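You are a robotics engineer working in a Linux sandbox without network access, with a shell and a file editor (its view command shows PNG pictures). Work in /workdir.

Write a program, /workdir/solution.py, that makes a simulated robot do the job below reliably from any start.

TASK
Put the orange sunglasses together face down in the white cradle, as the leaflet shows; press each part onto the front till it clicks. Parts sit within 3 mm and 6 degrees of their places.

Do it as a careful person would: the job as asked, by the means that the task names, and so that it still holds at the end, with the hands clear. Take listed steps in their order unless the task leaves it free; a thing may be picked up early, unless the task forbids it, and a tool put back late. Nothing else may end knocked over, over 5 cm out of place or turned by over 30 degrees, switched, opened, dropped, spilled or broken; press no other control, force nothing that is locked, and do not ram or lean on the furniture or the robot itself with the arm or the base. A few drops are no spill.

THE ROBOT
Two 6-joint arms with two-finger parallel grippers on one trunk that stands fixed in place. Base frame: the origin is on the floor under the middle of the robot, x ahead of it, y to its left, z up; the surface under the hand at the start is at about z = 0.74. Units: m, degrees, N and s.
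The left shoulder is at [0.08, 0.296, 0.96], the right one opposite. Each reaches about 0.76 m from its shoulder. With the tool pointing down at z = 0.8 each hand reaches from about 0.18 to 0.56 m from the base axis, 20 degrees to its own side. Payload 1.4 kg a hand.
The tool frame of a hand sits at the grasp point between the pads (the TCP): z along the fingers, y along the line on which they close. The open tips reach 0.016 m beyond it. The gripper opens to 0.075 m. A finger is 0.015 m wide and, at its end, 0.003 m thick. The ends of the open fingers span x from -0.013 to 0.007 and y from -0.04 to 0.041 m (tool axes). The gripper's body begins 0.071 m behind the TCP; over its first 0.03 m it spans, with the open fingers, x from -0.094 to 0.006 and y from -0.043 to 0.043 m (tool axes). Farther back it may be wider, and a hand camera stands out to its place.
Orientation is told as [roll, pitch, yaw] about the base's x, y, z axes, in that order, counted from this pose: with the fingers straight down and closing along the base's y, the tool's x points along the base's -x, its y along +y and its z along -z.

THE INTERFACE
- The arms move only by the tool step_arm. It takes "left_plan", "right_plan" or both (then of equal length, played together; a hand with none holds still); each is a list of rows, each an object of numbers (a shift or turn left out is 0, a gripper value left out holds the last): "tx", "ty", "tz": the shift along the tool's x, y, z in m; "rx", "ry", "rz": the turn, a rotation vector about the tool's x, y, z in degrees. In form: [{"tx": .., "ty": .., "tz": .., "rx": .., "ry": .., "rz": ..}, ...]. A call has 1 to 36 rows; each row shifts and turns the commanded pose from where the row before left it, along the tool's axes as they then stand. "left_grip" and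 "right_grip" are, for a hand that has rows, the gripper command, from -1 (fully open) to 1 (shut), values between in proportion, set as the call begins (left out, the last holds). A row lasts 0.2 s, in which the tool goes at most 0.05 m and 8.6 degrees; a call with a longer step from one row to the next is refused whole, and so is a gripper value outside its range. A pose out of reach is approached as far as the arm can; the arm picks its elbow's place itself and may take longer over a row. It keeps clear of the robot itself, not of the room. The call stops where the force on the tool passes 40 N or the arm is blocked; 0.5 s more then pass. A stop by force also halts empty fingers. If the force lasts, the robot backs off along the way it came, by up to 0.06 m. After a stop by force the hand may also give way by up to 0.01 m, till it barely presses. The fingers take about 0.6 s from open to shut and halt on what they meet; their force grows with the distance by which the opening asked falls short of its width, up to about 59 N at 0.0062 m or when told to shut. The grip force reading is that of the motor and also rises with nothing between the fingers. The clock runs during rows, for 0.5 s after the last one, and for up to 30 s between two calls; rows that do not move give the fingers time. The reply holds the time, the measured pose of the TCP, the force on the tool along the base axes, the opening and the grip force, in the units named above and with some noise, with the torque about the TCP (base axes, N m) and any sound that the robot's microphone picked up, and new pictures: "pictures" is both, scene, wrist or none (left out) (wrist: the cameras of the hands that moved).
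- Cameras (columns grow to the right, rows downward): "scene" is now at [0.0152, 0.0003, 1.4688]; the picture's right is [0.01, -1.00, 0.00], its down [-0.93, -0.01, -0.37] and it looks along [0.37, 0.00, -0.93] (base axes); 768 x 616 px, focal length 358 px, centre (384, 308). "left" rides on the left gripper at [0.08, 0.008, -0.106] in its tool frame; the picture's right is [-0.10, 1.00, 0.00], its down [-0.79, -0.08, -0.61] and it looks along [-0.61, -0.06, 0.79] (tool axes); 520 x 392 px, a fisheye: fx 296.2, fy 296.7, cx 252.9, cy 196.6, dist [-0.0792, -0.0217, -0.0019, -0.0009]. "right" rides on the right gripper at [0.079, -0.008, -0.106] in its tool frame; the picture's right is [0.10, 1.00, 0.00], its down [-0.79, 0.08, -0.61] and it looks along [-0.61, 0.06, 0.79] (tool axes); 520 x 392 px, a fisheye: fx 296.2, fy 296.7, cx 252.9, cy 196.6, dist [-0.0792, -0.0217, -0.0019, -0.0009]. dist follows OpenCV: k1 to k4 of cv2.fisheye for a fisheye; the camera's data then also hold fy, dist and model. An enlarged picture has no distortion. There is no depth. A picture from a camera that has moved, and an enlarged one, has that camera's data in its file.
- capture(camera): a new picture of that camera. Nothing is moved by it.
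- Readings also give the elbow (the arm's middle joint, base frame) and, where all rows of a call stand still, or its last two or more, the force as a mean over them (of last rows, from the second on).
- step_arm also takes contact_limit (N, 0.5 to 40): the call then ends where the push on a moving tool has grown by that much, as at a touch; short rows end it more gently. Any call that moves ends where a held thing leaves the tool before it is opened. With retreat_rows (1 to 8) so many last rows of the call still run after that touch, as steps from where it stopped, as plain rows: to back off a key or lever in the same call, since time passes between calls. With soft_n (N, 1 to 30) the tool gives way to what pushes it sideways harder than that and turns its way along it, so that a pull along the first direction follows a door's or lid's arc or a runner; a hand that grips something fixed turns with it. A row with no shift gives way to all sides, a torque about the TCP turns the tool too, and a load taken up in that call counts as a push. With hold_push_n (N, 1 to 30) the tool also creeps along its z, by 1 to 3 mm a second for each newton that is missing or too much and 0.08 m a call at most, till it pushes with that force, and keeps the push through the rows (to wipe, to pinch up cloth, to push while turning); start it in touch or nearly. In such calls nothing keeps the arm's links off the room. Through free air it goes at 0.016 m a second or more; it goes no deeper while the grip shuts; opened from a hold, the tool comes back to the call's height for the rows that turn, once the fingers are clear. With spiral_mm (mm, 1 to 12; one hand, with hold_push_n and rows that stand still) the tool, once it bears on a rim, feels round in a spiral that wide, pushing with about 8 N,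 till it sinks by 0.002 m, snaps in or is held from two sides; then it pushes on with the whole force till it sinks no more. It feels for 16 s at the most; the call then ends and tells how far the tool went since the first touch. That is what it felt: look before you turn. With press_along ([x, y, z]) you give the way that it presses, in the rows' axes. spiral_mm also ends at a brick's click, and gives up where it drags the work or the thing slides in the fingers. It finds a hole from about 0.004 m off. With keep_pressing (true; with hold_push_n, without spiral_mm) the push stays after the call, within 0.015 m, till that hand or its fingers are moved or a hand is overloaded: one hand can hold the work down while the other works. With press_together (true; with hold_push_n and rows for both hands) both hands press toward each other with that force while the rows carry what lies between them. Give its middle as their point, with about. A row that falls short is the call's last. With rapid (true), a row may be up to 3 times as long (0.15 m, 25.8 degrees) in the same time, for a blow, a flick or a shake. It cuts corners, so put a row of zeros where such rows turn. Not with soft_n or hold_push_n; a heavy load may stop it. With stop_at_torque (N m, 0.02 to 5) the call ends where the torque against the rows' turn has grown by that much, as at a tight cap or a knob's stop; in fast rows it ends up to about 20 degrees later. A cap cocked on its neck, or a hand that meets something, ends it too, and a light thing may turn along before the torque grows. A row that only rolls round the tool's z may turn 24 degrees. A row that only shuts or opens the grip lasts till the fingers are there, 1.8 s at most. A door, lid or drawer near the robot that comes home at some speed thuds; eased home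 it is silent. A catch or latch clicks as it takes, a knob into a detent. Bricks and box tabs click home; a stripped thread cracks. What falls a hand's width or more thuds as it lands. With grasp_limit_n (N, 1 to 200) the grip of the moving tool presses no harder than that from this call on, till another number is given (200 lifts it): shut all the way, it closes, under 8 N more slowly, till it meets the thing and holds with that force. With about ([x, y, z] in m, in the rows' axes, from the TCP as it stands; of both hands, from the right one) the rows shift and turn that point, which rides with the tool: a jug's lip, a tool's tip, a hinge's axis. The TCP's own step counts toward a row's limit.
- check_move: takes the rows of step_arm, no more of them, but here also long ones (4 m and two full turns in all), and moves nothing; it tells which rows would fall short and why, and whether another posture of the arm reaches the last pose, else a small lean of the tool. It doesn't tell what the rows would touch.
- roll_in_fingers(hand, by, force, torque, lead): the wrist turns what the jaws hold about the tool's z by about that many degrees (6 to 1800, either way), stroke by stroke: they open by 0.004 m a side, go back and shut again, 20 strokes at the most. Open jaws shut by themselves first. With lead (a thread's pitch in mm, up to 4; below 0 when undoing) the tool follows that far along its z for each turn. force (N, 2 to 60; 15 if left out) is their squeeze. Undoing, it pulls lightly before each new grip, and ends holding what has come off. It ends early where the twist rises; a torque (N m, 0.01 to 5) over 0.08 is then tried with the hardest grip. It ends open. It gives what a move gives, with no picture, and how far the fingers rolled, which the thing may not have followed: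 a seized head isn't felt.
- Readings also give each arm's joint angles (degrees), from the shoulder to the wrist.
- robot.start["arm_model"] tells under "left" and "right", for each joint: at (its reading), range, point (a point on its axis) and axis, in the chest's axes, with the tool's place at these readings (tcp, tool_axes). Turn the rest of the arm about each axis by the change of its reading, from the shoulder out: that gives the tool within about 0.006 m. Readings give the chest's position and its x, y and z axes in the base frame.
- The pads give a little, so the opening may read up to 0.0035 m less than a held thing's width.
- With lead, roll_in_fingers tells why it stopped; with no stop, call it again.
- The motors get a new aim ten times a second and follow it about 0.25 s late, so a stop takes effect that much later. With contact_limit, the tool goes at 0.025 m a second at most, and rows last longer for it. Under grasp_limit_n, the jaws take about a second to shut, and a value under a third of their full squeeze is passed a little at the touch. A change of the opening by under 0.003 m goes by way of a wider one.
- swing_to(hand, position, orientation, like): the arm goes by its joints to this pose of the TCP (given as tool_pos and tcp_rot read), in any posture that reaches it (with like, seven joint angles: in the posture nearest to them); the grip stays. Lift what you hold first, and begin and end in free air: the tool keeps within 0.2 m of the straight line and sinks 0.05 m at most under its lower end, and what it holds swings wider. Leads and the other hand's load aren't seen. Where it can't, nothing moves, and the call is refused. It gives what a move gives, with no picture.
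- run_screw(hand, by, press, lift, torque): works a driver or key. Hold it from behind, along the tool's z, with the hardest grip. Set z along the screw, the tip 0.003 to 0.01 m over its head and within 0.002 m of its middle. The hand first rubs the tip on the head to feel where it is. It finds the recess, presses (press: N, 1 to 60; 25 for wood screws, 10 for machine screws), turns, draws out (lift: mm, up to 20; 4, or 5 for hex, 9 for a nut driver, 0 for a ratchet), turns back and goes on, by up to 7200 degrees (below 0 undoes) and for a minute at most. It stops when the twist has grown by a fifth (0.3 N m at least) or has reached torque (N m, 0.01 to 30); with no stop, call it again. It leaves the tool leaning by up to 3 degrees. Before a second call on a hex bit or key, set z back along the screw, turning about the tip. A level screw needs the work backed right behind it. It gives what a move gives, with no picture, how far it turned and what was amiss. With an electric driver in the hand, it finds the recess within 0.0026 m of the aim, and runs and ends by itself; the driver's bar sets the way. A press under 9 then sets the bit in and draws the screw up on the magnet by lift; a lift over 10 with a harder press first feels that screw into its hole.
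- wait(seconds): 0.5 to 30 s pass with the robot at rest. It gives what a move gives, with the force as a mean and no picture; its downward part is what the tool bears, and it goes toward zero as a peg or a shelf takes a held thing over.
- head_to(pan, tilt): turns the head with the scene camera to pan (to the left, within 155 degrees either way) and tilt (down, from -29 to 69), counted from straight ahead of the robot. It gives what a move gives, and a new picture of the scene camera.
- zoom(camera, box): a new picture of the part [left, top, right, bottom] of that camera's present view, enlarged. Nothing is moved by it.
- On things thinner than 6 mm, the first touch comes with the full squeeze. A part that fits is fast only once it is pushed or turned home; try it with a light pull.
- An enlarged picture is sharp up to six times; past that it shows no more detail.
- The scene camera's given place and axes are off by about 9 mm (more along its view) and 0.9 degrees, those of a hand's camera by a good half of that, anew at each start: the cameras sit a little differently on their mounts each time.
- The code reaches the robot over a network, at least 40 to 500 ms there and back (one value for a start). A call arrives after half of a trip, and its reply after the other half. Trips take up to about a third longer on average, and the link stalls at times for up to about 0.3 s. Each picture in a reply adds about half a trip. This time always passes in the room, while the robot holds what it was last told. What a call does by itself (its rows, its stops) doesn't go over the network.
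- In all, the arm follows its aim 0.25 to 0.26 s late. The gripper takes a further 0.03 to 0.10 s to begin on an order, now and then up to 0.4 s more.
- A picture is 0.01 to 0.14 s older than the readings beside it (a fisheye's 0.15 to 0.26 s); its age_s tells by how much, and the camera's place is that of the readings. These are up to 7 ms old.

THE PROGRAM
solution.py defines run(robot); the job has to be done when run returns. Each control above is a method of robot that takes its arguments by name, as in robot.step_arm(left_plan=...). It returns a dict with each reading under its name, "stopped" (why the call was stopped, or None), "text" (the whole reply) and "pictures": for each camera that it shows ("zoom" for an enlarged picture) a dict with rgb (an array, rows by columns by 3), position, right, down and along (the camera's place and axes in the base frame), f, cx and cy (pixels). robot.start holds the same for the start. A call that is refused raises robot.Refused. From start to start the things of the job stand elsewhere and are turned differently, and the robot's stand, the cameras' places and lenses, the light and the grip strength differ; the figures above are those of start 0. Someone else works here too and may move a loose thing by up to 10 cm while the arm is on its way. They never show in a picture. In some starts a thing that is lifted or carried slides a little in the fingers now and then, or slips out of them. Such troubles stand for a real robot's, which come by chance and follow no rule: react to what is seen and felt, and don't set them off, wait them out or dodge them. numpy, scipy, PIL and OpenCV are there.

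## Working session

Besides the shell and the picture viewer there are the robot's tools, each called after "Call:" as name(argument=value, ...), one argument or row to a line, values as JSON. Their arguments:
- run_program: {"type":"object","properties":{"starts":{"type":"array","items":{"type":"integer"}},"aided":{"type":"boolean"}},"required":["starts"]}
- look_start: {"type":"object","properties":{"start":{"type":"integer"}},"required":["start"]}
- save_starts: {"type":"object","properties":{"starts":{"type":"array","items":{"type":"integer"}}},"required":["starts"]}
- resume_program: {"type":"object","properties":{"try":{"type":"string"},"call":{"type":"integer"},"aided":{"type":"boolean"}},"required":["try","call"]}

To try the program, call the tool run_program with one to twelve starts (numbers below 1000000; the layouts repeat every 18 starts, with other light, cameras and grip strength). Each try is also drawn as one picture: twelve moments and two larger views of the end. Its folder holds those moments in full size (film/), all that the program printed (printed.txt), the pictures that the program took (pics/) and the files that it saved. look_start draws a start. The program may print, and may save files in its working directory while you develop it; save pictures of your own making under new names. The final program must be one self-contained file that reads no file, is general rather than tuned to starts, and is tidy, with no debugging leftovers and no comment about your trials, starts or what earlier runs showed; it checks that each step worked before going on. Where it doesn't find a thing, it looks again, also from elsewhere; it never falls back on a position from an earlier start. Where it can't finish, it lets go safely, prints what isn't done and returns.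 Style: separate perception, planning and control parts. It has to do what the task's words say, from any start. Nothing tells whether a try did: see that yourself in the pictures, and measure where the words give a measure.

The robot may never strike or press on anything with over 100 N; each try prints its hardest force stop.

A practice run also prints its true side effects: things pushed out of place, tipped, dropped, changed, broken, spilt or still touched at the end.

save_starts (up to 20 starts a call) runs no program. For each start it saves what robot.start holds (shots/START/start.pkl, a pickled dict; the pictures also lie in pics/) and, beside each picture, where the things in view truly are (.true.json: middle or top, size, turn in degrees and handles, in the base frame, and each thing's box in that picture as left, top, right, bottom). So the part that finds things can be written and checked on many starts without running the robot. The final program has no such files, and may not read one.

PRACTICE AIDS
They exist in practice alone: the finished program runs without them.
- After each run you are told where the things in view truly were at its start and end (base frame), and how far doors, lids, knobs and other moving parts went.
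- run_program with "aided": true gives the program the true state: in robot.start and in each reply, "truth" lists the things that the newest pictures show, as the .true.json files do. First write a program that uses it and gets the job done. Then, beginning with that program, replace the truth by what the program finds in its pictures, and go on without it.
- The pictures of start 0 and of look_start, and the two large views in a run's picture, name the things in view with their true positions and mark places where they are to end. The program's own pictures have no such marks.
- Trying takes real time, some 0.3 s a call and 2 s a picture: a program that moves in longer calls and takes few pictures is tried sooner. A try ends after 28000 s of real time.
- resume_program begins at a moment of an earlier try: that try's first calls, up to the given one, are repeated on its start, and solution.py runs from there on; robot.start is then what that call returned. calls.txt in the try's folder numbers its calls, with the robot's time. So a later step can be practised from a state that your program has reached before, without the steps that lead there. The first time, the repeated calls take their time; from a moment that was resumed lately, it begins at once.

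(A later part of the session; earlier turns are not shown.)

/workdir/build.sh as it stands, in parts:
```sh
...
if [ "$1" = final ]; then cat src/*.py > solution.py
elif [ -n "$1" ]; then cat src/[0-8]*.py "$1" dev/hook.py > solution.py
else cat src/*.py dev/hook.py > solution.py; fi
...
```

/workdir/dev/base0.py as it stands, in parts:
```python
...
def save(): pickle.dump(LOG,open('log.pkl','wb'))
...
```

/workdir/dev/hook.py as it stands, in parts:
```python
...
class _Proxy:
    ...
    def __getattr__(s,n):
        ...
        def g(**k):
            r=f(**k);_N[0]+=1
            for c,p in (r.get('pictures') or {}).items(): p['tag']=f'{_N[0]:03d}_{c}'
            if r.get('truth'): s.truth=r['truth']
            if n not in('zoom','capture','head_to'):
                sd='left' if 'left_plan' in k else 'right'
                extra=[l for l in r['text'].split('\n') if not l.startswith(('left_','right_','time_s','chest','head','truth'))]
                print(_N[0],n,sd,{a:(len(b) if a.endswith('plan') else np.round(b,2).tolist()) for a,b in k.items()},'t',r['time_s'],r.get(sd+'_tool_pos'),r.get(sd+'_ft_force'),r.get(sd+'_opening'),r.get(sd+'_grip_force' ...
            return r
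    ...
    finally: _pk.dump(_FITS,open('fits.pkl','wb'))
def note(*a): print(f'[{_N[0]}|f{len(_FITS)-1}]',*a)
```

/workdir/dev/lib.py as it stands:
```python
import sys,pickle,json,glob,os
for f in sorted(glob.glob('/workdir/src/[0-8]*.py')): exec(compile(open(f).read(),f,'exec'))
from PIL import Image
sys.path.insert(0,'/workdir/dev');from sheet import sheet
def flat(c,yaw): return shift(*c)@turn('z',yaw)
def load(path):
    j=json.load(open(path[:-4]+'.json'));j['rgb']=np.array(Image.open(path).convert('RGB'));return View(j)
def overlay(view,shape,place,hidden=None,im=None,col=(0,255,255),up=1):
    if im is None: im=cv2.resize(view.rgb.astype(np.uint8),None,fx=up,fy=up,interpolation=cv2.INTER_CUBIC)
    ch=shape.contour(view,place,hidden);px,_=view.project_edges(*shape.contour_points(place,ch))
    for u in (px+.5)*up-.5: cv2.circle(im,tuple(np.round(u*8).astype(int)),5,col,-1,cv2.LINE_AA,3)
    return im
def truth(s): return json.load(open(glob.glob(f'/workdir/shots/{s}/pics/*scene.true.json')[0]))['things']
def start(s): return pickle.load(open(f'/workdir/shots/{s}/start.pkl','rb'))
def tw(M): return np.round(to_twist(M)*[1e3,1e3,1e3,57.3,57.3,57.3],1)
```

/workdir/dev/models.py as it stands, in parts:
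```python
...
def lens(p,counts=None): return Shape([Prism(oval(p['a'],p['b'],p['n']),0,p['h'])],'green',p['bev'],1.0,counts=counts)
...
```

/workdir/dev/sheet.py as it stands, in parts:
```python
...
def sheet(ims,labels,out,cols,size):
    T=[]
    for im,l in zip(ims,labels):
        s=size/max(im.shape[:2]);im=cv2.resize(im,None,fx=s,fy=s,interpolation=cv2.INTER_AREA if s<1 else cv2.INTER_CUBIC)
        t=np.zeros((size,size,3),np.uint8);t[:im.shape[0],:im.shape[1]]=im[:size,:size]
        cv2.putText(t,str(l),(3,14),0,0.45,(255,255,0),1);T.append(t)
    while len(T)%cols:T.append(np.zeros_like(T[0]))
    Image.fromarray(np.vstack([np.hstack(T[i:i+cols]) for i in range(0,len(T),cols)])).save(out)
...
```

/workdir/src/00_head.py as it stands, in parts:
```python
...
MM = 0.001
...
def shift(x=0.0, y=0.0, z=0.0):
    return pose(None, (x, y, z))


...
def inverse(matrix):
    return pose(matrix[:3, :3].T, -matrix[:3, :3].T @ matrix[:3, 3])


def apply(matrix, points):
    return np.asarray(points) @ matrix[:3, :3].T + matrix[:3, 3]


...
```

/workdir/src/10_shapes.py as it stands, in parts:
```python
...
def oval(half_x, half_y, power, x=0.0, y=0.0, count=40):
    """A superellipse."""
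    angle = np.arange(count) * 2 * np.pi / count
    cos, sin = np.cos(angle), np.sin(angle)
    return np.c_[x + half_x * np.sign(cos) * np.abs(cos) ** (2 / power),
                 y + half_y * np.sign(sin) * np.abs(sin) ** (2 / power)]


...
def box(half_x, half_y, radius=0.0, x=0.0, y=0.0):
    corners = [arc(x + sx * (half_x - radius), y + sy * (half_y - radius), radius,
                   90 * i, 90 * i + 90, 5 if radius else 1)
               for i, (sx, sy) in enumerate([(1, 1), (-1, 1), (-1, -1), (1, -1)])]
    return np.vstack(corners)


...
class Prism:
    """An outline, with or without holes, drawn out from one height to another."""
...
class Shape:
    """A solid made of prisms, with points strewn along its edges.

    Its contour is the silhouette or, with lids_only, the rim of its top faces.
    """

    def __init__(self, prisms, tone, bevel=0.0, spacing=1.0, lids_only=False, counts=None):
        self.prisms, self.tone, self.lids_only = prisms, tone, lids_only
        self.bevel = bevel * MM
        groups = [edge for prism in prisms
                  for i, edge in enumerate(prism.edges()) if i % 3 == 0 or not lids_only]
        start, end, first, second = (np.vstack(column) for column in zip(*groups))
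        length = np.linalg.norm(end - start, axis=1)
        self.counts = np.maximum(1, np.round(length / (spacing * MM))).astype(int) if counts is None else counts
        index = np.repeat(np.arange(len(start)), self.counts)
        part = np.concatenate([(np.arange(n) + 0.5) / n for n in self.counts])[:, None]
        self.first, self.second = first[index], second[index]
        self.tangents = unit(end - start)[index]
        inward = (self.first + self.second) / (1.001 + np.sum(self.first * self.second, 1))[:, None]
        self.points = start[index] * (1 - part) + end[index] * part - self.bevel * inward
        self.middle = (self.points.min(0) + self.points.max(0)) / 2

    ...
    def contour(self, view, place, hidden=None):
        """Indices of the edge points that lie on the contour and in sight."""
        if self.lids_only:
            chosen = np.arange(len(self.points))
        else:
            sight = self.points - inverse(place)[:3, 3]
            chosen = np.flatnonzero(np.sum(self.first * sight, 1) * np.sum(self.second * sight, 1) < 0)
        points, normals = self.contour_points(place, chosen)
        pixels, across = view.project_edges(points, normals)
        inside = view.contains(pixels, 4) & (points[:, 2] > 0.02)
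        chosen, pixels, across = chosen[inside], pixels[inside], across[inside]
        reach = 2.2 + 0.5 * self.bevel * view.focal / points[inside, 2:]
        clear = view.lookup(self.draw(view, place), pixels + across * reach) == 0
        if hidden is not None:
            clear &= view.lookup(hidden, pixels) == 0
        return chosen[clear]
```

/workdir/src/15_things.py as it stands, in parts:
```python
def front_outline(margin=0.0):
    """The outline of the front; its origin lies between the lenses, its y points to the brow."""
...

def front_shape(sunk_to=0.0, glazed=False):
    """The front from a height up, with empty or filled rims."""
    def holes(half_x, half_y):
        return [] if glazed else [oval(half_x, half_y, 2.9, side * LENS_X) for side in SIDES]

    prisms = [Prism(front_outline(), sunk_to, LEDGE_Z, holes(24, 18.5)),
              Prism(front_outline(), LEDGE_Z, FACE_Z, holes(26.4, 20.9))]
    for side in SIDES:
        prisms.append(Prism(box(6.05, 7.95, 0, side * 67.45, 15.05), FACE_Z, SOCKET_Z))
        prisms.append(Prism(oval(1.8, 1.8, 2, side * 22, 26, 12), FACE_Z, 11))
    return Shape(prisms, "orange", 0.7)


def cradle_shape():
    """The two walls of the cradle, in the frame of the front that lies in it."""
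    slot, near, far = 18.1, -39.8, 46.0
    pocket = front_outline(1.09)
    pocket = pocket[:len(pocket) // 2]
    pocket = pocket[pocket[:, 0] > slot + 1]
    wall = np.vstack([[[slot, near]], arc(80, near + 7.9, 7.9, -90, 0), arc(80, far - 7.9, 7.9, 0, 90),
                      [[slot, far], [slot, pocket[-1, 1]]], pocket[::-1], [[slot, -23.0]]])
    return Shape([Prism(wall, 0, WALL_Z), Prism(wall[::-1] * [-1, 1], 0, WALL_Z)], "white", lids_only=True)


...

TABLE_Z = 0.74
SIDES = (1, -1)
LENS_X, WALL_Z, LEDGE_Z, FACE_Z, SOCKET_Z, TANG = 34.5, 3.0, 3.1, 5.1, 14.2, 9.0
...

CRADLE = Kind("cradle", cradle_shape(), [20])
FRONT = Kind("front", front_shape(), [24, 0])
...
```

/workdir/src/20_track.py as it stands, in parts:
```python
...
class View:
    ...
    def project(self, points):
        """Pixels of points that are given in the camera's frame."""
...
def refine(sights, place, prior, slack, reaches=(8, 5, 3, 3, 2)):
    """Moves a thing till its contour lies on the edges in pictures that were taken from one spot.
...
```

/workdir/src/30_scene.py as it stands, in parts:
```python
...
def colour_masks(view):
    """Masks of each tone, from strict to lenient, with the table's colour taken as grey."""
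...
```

```bash
cd /workdir && head -48 runs/011_start0/printed.txt | cut -c1-150; sed -n '/^7[2-4] /p;/^8[1-4] /p' runs/011_start0/trace.txt | cut -c1-420; cat > dev/fits.py <<'EOF'
import sys,glob
from PIL import Image
d=glob.glob(f'/workdir/runs/{sys.argv[1]}*')[0];h=int(sys.argv[2]);W=1560
ims=[Image.open(f'{d}/fit_{int(a):03d}.jpg' if a.isdigit() else glob.glob(f'{d}/pics/{int(a[1:]):03d}_*.png')[0]).convert('RGB') for a in sys.argv[3:]]
ims=[i.resize((i.width*h//i.height,h),Image.LANCZOS) for i in ims]
x=y=0;pos=[]
for i in ims:
    if x+i.width>W:x=0;y+=h
    pos.append((x,y));x+=i.width
o=Image.new('RGB',(max(p[0]+i.width for p,i in zip(pos,ims)),y+h))
for p,i in zip(pos,ims):o.paste(i,p)
o.save('/workdir/pics/t1.png')
EOF
python3 dev/fits.py 011 390 30 32 44 45 p130 p86 35
```

```text
[8|f1] calib True [ 3.4 -2.4 -8.4  0.3  0.4  0.6]
[10|f2] cradle ['(458.0,52.0,760.0 yaw -89.9 tilt 0.0)']
[11|f3] front ['(529.9,284.7,764.0 yaw -83.0 tilt 0.0)']
[13|f5] lens ['(371.0,242.9,764.0 yaw 118.4 tilt 0.0)', '(328.1,321.8,764.0 yaw 118.1 tilt 0.0)']
[14|f6] nose pad ['(359.9,-51.3,740.0 yaw 60.2 tilt 0.0)']
[15|f7] brow bar ['(561.1,121.9,740.0 yaw 106.9 tilt 0.0)']
[15|f7] temple []
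[16|f7] travel [ True] 2 [-2.  -0.4  2.3]
[17|f8] cradle (458.7,52.4,760.8 yaw -89.5 tilt 0.5) [ 0.4  0.  -0.1 -1.8  1.7 -2.2 -5.2 -3.6]
[18|f9] cradle (458.5,52.1,760.4 yaw -89.7 tilt 0.2) [ 0.5  0.  -0.1 -2.2  1.8 -2.4 -7.1 -3.1]
[18|f9] front lean 5
[19|f9] travel [ True] 2 [1.3 2.8 1.4]
[20|f10] seen (530.5,284.1,763.2 yaw -83.0 tilt 0.3) [ 0.4 -0.  -0.1 -2.2  1.8 -2.4 -8.  -3.2]
[23|f10] hover [-0.5  0.4 -0.4]
[24|f11] seen (531.3,285.5,763.6 yaw -82.9 tilt 0.3)
[26|f11] grasp [-1.1  0.5 -0.3  0.2  0.  -0.2]
[27|f12] seen (530.8,284.9,763.2 yaw -82.9 tilt 0.4) [-1.6  1.1 -0.7  0.2 -0.1 -0.2]
[28|f12] width 0.0211
[30|f13] held 0.97 [-1.1  3.1  0.  -0.   0.1  0.2]
[31|f13] travel [ True] 4 [-1.6 -0.4  6.2]
[33|f14] held 0.93 [ 0.1 -0.  -0.1  0.2  0.1  0. ]
[33|f15] cradle 0.97 (457.5,51.3,760.9 yaw -89.9 tilt 0.3)
[33|f15] off [-0.  -1.3 33.2  0.4 -0.4 -0.6]
[37|f15] settled [-0.1  0.1  6.  -0.  -0.  -0. ]
[39|f16] held 0.91 [-0.1 -0.1  0.1  0.1 -0.1 -0. ]
[39|f17] cradle 0.99 (457.6,51.4,760.8 yaw -89.8 tilt 0.3)
[39|f17] off [-0.1 -0.2  6.3  0.   0.  -0.1]
[40|f17] settled [-0.1  0.2  6.3 -0.1  0.  -0.1]
[42|f18] held 0.92 [-0. -0. -0. -0. -0.  0.]
[42|f19] cradle 0.99 (457.7,51.6,760.8 yaw -89.8 tilt 0.3)
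[42|f19] off [ 0.1  0.1  6.1 -0.1  0.  -0.2]
[43|f19] down [-0.4 -0.3  1.4  0.2  0.   0. ] [-2.5, 0.2, 6.6]
[44|f19] None [ 0.2  0.  -0.3  0.2 -0.2  0. ] [2.2, -0.1, 8.9]
[45|f19] open [ 1.6  0.  -0.8  0.2 -0.7 -0.1]
[48|f19] lens lean 0
[49|f19] travel [ True] 4 [-0.8  1.8  3.6]
[50|f20] seen (371.6,243.5,762.8 yaw -61.4 tilt 0.1) [ 0.4 -0.1 -0.2 -2.1  1.8 -2.5 -8.3 -3.7]
[52|f20] hover [0.6 0.2 0.6]
[53|f21] seen (371.1,243.3,762.4 yaw -61.4 tilt 0.3)
[54|f21] grasp [ 0.4  0.1  0.2 -0.2  0.1 -0.1]
[55|f22] seen (371.2,243.6,762.4 yaw -61.5 tilt 0.5) [ 0.1 -0.2  0.2 -0.3  0.3 -0.2]
[56|f22] width 0.0398
[58|f23] held 0.9 [ 0.  -0.2  0.8 -0.7 -0.5  0.5]
[59|f23] travel [ True] 4 [-1.  -3.3  4.1]
[61|f24] held 0.91 [ 0.3 -0.1  0.   0.2  1.1  0.4]
[61|f25] cradle 0.92 (458.5,50.7,762.5 yaw -90.1 tilt 0.3)
[61|f26] front 0.68 [-0.9 -0.5  2.2  0.4  0.5 -0.3]
[61|f26] off [ 3.5 -0.8 28.7 -0.1 -0.4  1.2]
72 step_arm left {'left_plan': 11} t 117.6 [0.4561, 0.0265, 0.7823] [-2.0, 0.8, 4.1] 0.0398 27.5 None ["left joints allow a turn about the tool's z of: [60.0, -20.0]"]
73 step_arm left {'left_plan': 6, 'hold_push_n': 6, 'press_along': [-0.02, -0.0, 1.0]} t 119.5 [0.4561, 0.0267, 0.7819] [2.0, -4.1, 7.6] 0.0398 27.5 None ["left joints allow a turn about the tool's z of: [60.0, -20.0]"]
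74 step_arm left {'left_plan': 4, 'left_grip': -0.3} t 121.0 [0.4596, 0.0262, 0.7817] [4.9, -4.0, 9.0] 0.049 0.1 None ["left joints allow a turn about the tool's z of: [60.0, -20.0]"]
81 step_arm left {'left_plan': 6, 'hold_push_n': 5, 'press_along': [-0.01, 0.01, 1.0]} t 133.6 [0.4565, 0.0241, 0.7838] [2.2, -1.7, 7.1] 0.0 30.7 None ["left joints allow a turn about the tool's z of: [60.0, -10.0]", 'heard: snap']
82 step_arm left {'left_plan': 6, 'hold_push_n': 10, 'press_along': [-0.01, 0.01, 1.0]} t 135.4 [0.4563, 0.0241, 0.7829] [-3.1, 1.3, 11.1] 0.0 30.1 None ["left joints allow a turn about the tool's z of: [60.0, -10.0]"]
83 step_arm left {'left_plan': 6, 'hold_push_n': 20, 'press_along': [-0.01, 0.01, 1.0]} t 137.2 [0.4559, 0.0249, 0.7812] [0.0, -4.1, 22.2] 0.0 30.0 None ["left joints allow a turn about the tool's z of: [60.0, -20.0]"]
84 step_arm left {'left_plan': 6, 'hold_push_n': 30, 'press_along': [-0.02, 0.01, 1.0]} t 139.0 [0.4539, 0.0263, 0.7773] [-2.7, -2.1, 27.8] 0.0 29.6 None ["left joints allow a turn about the tool's z of: [60.0, -20.0]"]Traceback (most recent call last):
  File "/workdir/dev/fits.py", line 4, in <module>
    ims=[Image.open(f'{d}/fit_{int(a):03d}.jpg' if a.isdigit() else glob.glob(f'{d}/pics/{int(a[1:]):03d}_*.png')[0]).convert('RGB') for a in sys.argv[3:]]
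                                                                    ~~~~~~~~~~~~~~~~~~~~~~~~~~~~~~~~~~~~~~~~~~~~~^^^
IndexError: list index out of range
```

View /workdir/pics/t1.png

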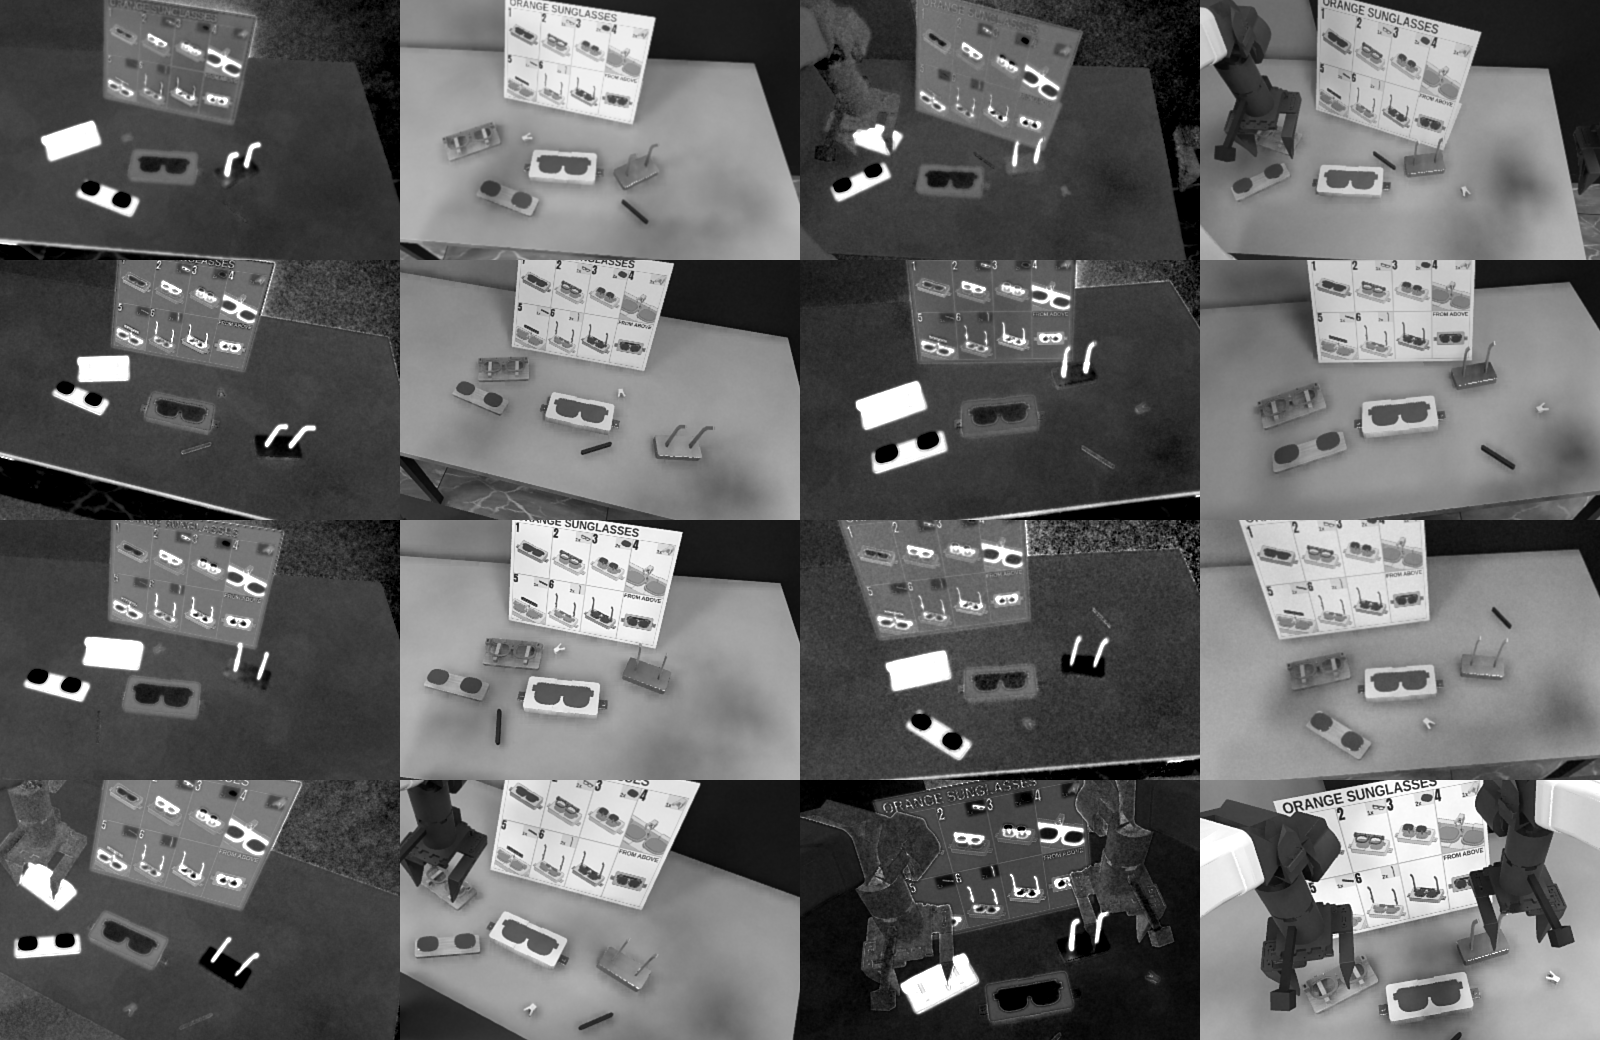

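```bash
cd /workdir && ls runs/011_start0/pics | grep png | tail -12 | tr '\n' ' '; grep -n heard runs/011_start0/trace.txt | cut -c1-120; python3 dev/fits.py 011 390 30 32 44 45 p131 p87 35
```

```text
115_zoom.png 118_zoom.png 122_zoom.png 126_left.png 127_zoom.png 133_left.png 134_zoom.png 140_left.png 141_zoom.png 147_left.png 148_zoom.png 159_zoom.png 45:81 step_arm left {'left_plan': 6, 'hold_push_n': 5, 'press_along': [-0.01, 0.01, 1.0]} t 133.6 [0.4565, 0.0241, 0.783
76:125 step_arm left {'left_plan': 6, 'hold_push_n': 5, 'press_along': [0.01, 0.0, 1.0]} t 223.2 [0.455, 0.092, 0.7828] Traceback (most recent call last):
  File "/workdir/dev/fits.py", line 4, in <module>
    ims=[Image.open(f'{d}/fit_{int(a):03d}.jpg' if a.isdigit() else glob.glob(f'{d}/pics/{int(a[1:]):03d}_*.png')[0]).convert('RGB') for a in sys.argv[3:]]
                                                                    ~~~~~~~~~~~~~~~~~~~~~~~~~~~~~~~~~~~~~~~~~~~~~^^^
IndexError: list index out of range
```

```bash
cd /workdir && python3 - <<'EOF'
s=open('dev/fits.py').read()
s=s.replace("glob.glob(f'{d}/pics/{int(a[1:]):03d}_*.png')[0]","sorted(glob.glob(f'{d}/pics/*.png'),key=lambda f:int(f.split('/')[-1].split('_')[0]))[3:][int(a[1:])]")
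open('dev/fits.py','w').write(s)
s=open('dev/hook.py').read()
s=s.replace("p['tag']=f'{_N[0]:03d}_{c}'","p['tag']=f'p{_T0[0]}';_T0[0]+=1").replace("f'[{_N[0]}|f{len(_FITS)-1}]'","f'[{_N[0]} f{len(_FITS)-1} p{_T0[0]-1}]'").replace("'chest','head','truth'","'chest','head','truth','left joints','right joints'")
open('dev/hook.py','w').write(s)
EOF
python3 dev/fits.py 011 390 30 32 44 45 p-1 p-13 35; tail -3 runs/011_start0/calls.txt | cut -c1-200
```

```text
129 230.3 s step_arm
130 232.1 s step_arm
131 232.2 s zoom
```

View /workdir/pics/t1.png

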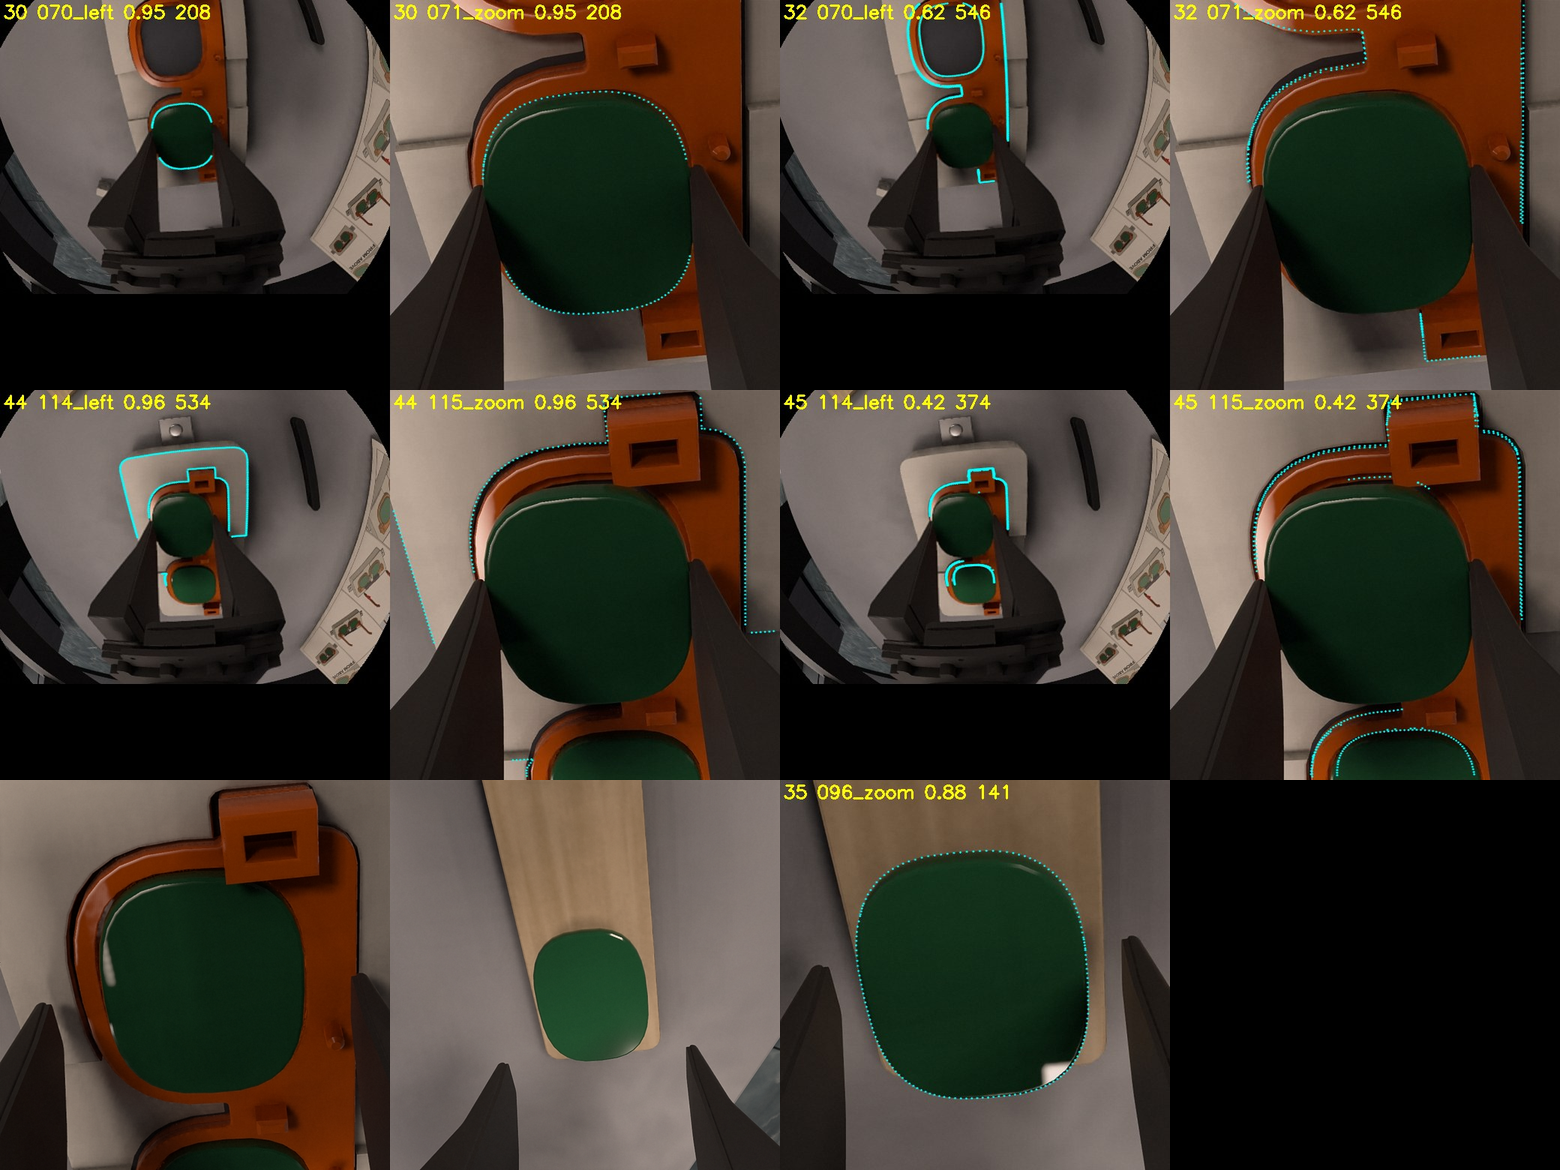

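```bash
cd /workdir && python3 - <<'EOF'
s=open('src/15_things.py').read()
i=s.index('def front_shape');j=s.index('def cradle_shape')
s=s[:i]+'''def front_shape(empty_rims=SIDES, above=-1.0):
    """The front, with holes in the rims that have no lens."""
    prisms = [Prism(front_outline(), 0, FACE_Z, [oval(26.4, 20.9, 2.8, side * LENS_X) for side in empty_rims])]
    for side in empty_rims:
        prisms.append(Prism(oval(27, 21.5, 2.8, side * LENS_X), 0, LEDGE_Z, [oval(24, 18.5, 2.9, side * LENS_X)]))
    for side in SIDES:
        prisms.append(Prism(box(6.05, 7.95, 0, side * 67.45, 15.05), 0, SOCKET_Z))
        prisms.append(Prism(oval(1.8, 1.8, 2, side * 22, 26, 12), FACE_Z, 11))
    return Shape(prisms, "orange", 0.7, above=above)


'''+s[j:]
s=s.replace('cradle_shape(), [20]','cradle_shape(), [22]')
open('src/15_things.py','w').write(s)
s=open('src/10_shapes.py').read()
s=s.replace("lids_only=False, counts=None):","lids_only=False, above=-1.0, counts=None):")
s=s.replace("    Its contour is the silhouette or, with lids_only, the rim of its top faces.\n","    Its contour is the silhouette or, with lids_only, the rim of its top faces. Of a thing that\n    is sunk into another, only the edges above a height count.\n")
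s=s.replace("        self.middle = (self","        self.exposed = np.maximum(start, end)[index, 2] * (1 - 0 * part[:, 0]) > above * MM\n        self.middle = (self")
s=s.replace("np.maximum(start, end)[index, 2] * (1 - 0 * part[:, 0]) > above * MM","self.points[:, 2] > above * MM")
s=s.replace("chosen = np.flatnonzero(np.sum(self.first * sight, 1) * np.sum(self.second * sight, 1) < 0)","grazed = np.sum(self.first * sight, 1) * np.sum(self.second * sight, 1) < 0\n            chosen = np.flatnonzero(grazed & self.exposed)")
open('src/10_shapes.py','w').write(s)
EOF
cat >> dev/lib.py <<'EOF'
def pics(run):
    d=glob.glob(f'/workdir/runs/{run}*')[0]
    return sorted(glob.glob(f'{d}/pics/*.png'),key=lambda f:int(f.split('/')[-1].split('_')[0]))[3:]
def fits(run): return pickle.load(open(glob.glob(f'/workdir/runs/{run}*')[0]+'/fits.pkl','rb'))
def mask_of(f,i,v): return None if f['hidden'][i] is None else np.unpackbits(f['hidden'][i])[:v.size[0]*v.size[1]].reshape(v.size[::-1])
EOF
cat > dev/t2.py <<'EOF'
exec(open('/workdir/dev/lib.py').read())
P=pics('011');print([p.split('/')[-1] for p in P])
v=load([p for p in P if 'scene' in p][0]);m=colour_masks(v)
c=v.project(apply(inverse(v.camera),np.array([.48,-.21,.8]))).astype(int);sl=np.s_[c[1]-50:c[1]+50,c[0]-50:c[0]+50]
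sheet([v.rgb.astype('u1'),v.rgb[sl].astype('u1')]+[np.dstack([k[sl]*255]*3).astype('u1') for k in m['orange']],'abcde','pics/t1.png',5,310)
F=fits('011');H=[i for i,p in enumerate(P) if p.endswith('left.png')]
for n,(k,rims) in enumerate([(25,SIDES),(28,SIDES),(31,SIDES),(38,(-1,)),(41,(-1,)),(44,(-1,))]):
    V=[load(P[H[3+n]+i]) for i in(0,1)];f=F[k];S=front_shape(rims,2.5)
    si=[(S,v,mask_of(f,i,v)) for i,v in enumerate(V)]
    for sl in [(.002,.002,.0001,.001,.001,.03),(.002,.002,.002,.03,.03,.03)]:
        g=refine(si,f['place'],f['place'],sl);print(k,round(g.support,2),g.count,tw(inverse(f['place'])@g.place),end='   ')
    print()
EOF
python3 dev/t2.py
```

```text
Traceback (most recent call last):
  File "/workdir/dev/t2.py", line 1, in <module>
    exec(open('/workdir/dev/lib.py').read())
    ~~~~^^^^^^^^^^^^^^^^^^^^^^^^^^^^^^^^^^^^
  File "<string>", line 2, in <module>
  File "/workdir/src/15_things.py", line 11, in <module>
    def front_shape(empty_rims=SIDES, above=-1.0):
                               ^^^^^
NameError: name 'SIDES' is not defined
```

View /workdir/pics/t1.png

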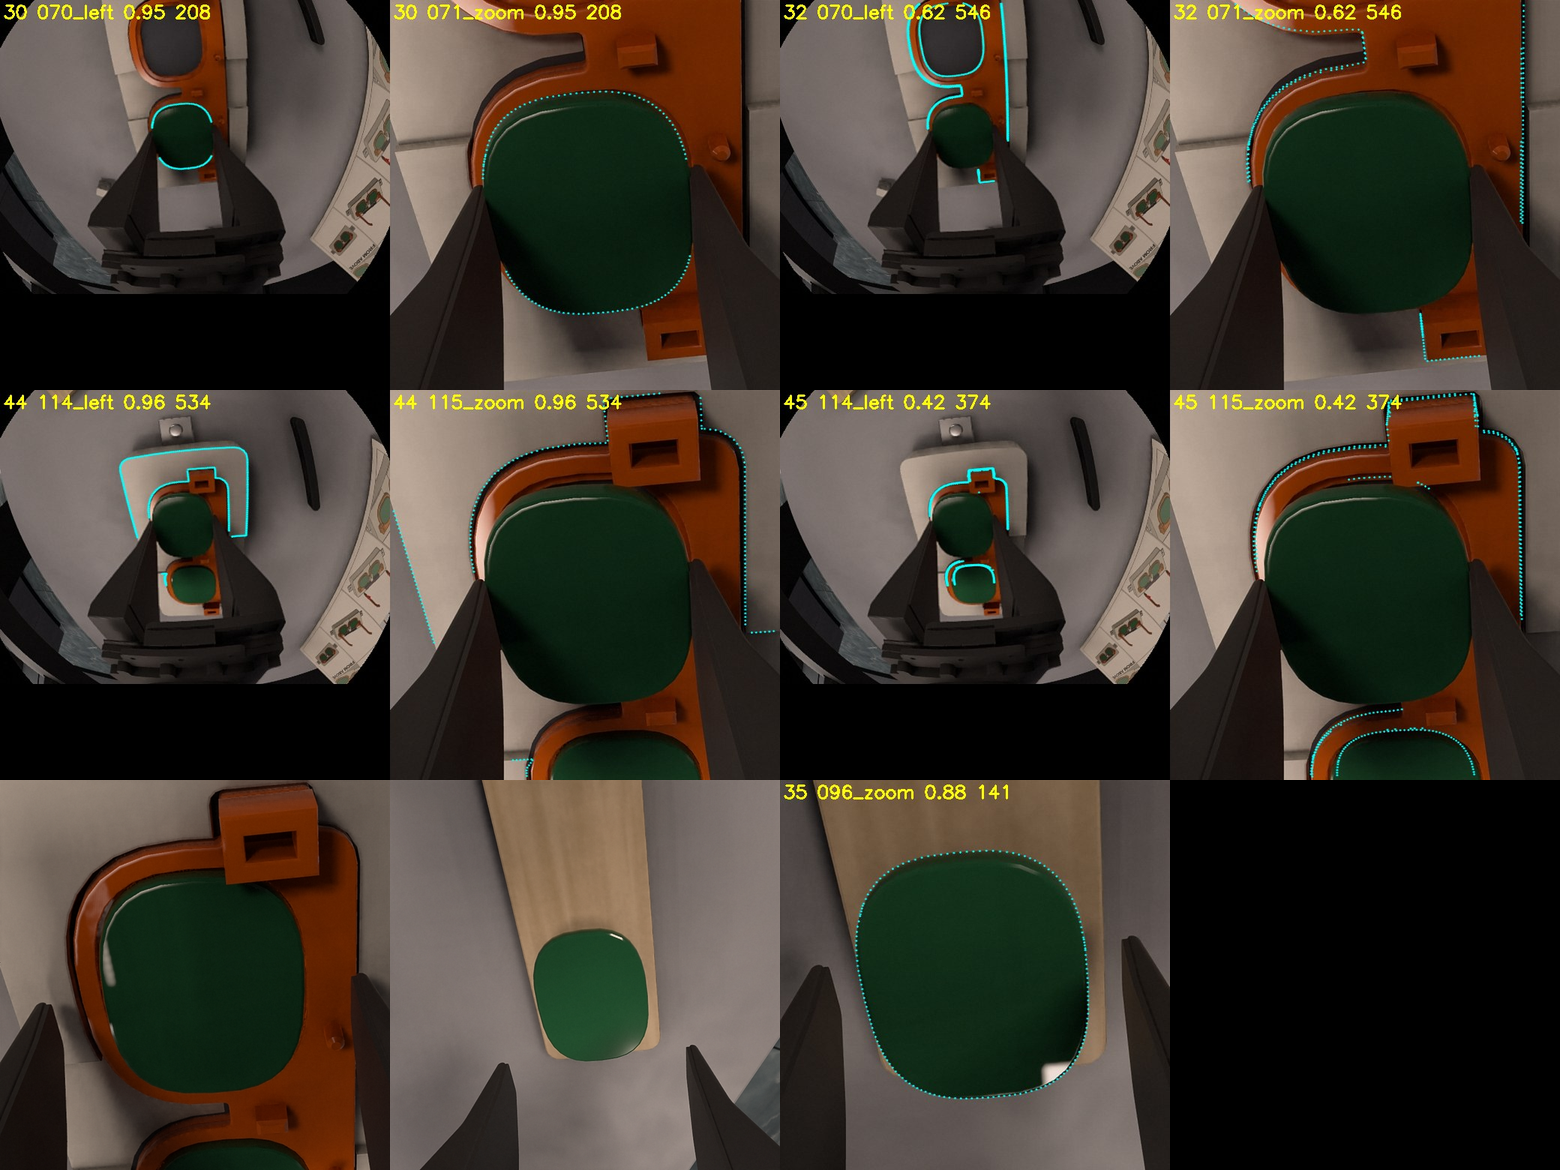

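```bash
cd /workdir && python3 - <<'EOF'
s=open('src/15_things.py').read()
i=s.index('TABLE_Z = 0.74');j=s.index('CRADLE = Kind')
s='\n\n'+s[i:j]+s[:i]+s[j:]
open('src/15_things.py','w').write(s)
EOF
rm pics/t1.png; python3 dev/t2.py
```

```text
['005_zoom.png', '007_zoom.png', '009_zoom.png', '010_scene.png', '011_zoom.png', '012_zoom.png', '013_zoom.png', '014_zoom.png', '015_zoom.png', '016_zoom.png', '019_zoom.png', '020_zoom.png', '022_zoom.png', '028_zoom.png', '032_zoom.png', '035_zoom.png', '038_left.png', '039_zoom.png', '046_left.png', '047_zoom.png', '049_left.png', '050_zoom.png', '057_left.png', '058_zoom.png', '061_zoom.png', '065_zoom.png', '067_zoom.png', '071_zoom.png', '074_left.png', '075_zoom.png', '079_left.png', '080_zoom.png', '086_left.png', '087_zoom.png', '093_left.png', '094_zoom.png', '107_zoom.png', '111_zoom.png', '115_zoom.png', '118_zoom.png', '122_zoom.png', '126_left.png', '127_zoom.png', '133_left.png', '134_zoom.png', '140_left.png', '141_zoom.png', '147_left.png', '148_zoom.png', '159_zoom.png']
25 0.02 8 [ 0.4  1.3 -0.  -0.   0.   0.5]   25 0.02 7 [ 0.4  1.2 -0.1 -0.   0.   0.4]   
28 0.22 86 [ 1.5 -2.3  0.  -0.   0.  -2.9]   28 0.23 88 [ 1.3 -2.4  0.4 -0.1  0.4 -2.8]   
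31 0.68 230 [-3.3 -1.3  0.  -0.   0.   0.3]   31 0.77 251 [-3.4 -1.2 -0.  -0.6  0.8  0.3]   
38 0.04 14 [-0.   0.9 -0.   0.  -0.   0. ]   38 0.1 29 [ 2.3  0.3  0.7 -0.   1.1 -1.3]   
41 0.11 29 [-2.9 -3.4  0.  -0.   0.  -4.4]   41 0.16 42 [-4.5 -1.9  2.3 -0.1  1.5 -3.4]   
44 0.15 29 [ 0.4 -0.2  0.  -0.   0.   0.6]   44 0.09 17 [ 0.7 -0.5  0.4 -0.   0.2  0.5]   
```

```bash
cd /workdir && sed -i 's/H\[3+n\]/H[[4,5,6,8,9,10][n]]/' dev/t2.py && python3 dev/t2.py | tail -6
```

```text
25 0.72 233 [ 0.  -0.5  0.   0.   0.  -0.3]   25 0.74 239 [-0.5 -0.6  1.4  0.1  0.5 -0.4]   
28 0.7 236 [-0.1 -0.5  0.  -0.   0.  -0.4]   28 0.77 251 [-0.4 -0.6  1.  -0.5  0.6 -0.3]   
31 0.65 231 [ 0.9 -0.4  0.   0.  -0.  -0.3]   31 0.74 248 [ 0.1 -0.6  1.4 -0.6  0.4 -0.2]   
38 0.63 203 [ 0.4 -0.4  0.   0.   0.  -0.2]   38 0.75 249 [-1.7 -0.3  1.4  0.6  0.3  0. ]   
41 0.48 120 [ 0.8  0.1 -0.   0.   0.   0.4]   41 0.62 160 [-1.1 -0.3  2.5 -1.   1.   0.5]   
44 0.42 102 [-1.3  0.3  0.   0.   0.   0.6]   44 0.55 131 [-2.  -0.2  1.5  0.4 -0.3  0.1]   
```

View /workdir/pics/t1.png

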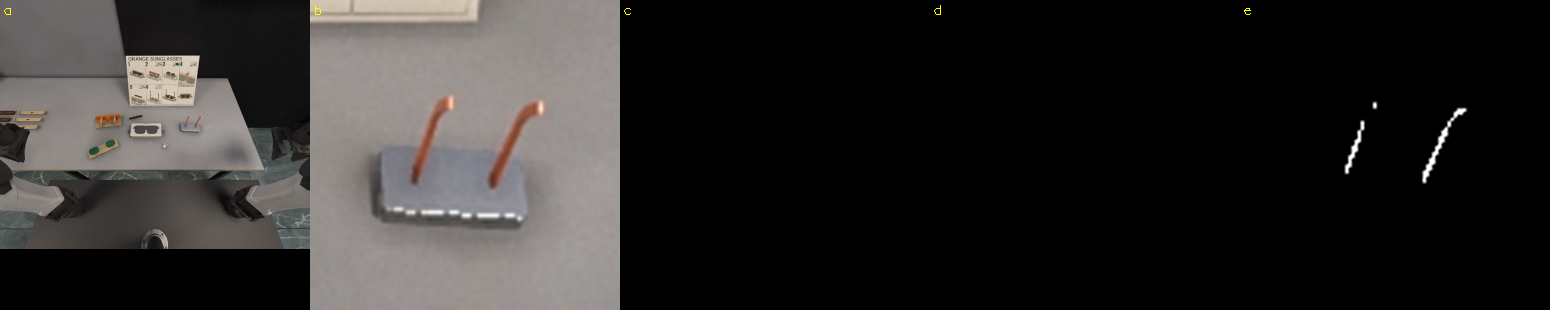

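```bash
cd /workdir && cat > dev/t2.py <<'EOF'
exec(open('/workdir/dev/lib.py').read())
P=pics('011')
F=fits('011');H=[i for i,p in enumerate(P) if p.endswith('left.png')];ims=[]
for n,(k,rims) in enumerate([(25,SIDES),(28,SIDES),(31,SIDES),(38,(-1,)),(41,(-1,)),(44,(-1,))]):
    V=[load(P[H[[4,5,6,8,9,10][n]]+i]) for i in(0,1)];f=F[k];S=front_shape(rims,2.5)
    si=[(S,v,mask_of(f,i,v)) for i,v in enumerate(V)];pl=f['place']@shift(z=.0012)
    g=refine(si,pl,pl,(.002,.002,.0001,.001,.001,.03));print(k,round(g.support,2),g.count,tw(inverse(pl)@g.place))
    if n in(0,3,4):ims.append(overlay(V[1],S,g.place,si[1][2]))
sheet(ims,'abc','pics/t1.png',3,520)
EOF
python3 dev/t2.py
```

```text
25 0.76 244 [-0.4 -0.6  0.   0.   0.  -0.3]
28 0.64 216 [-0.4 -0.7 -0.  -0.   0.  -0.4]
31 0.71 250 [-0.2 -0.6 -0.  -0.   0.  -0.2]
38 0.75 250 [-2.1 -0.3  0.   0.   0.   0.1]
41 0.55 141 [ 0.1 -0.4  0.  -0.   0.  -0. ]
44 0.56 133 [-2.1 -0.1  0.   0.  -0.   0.2]
```

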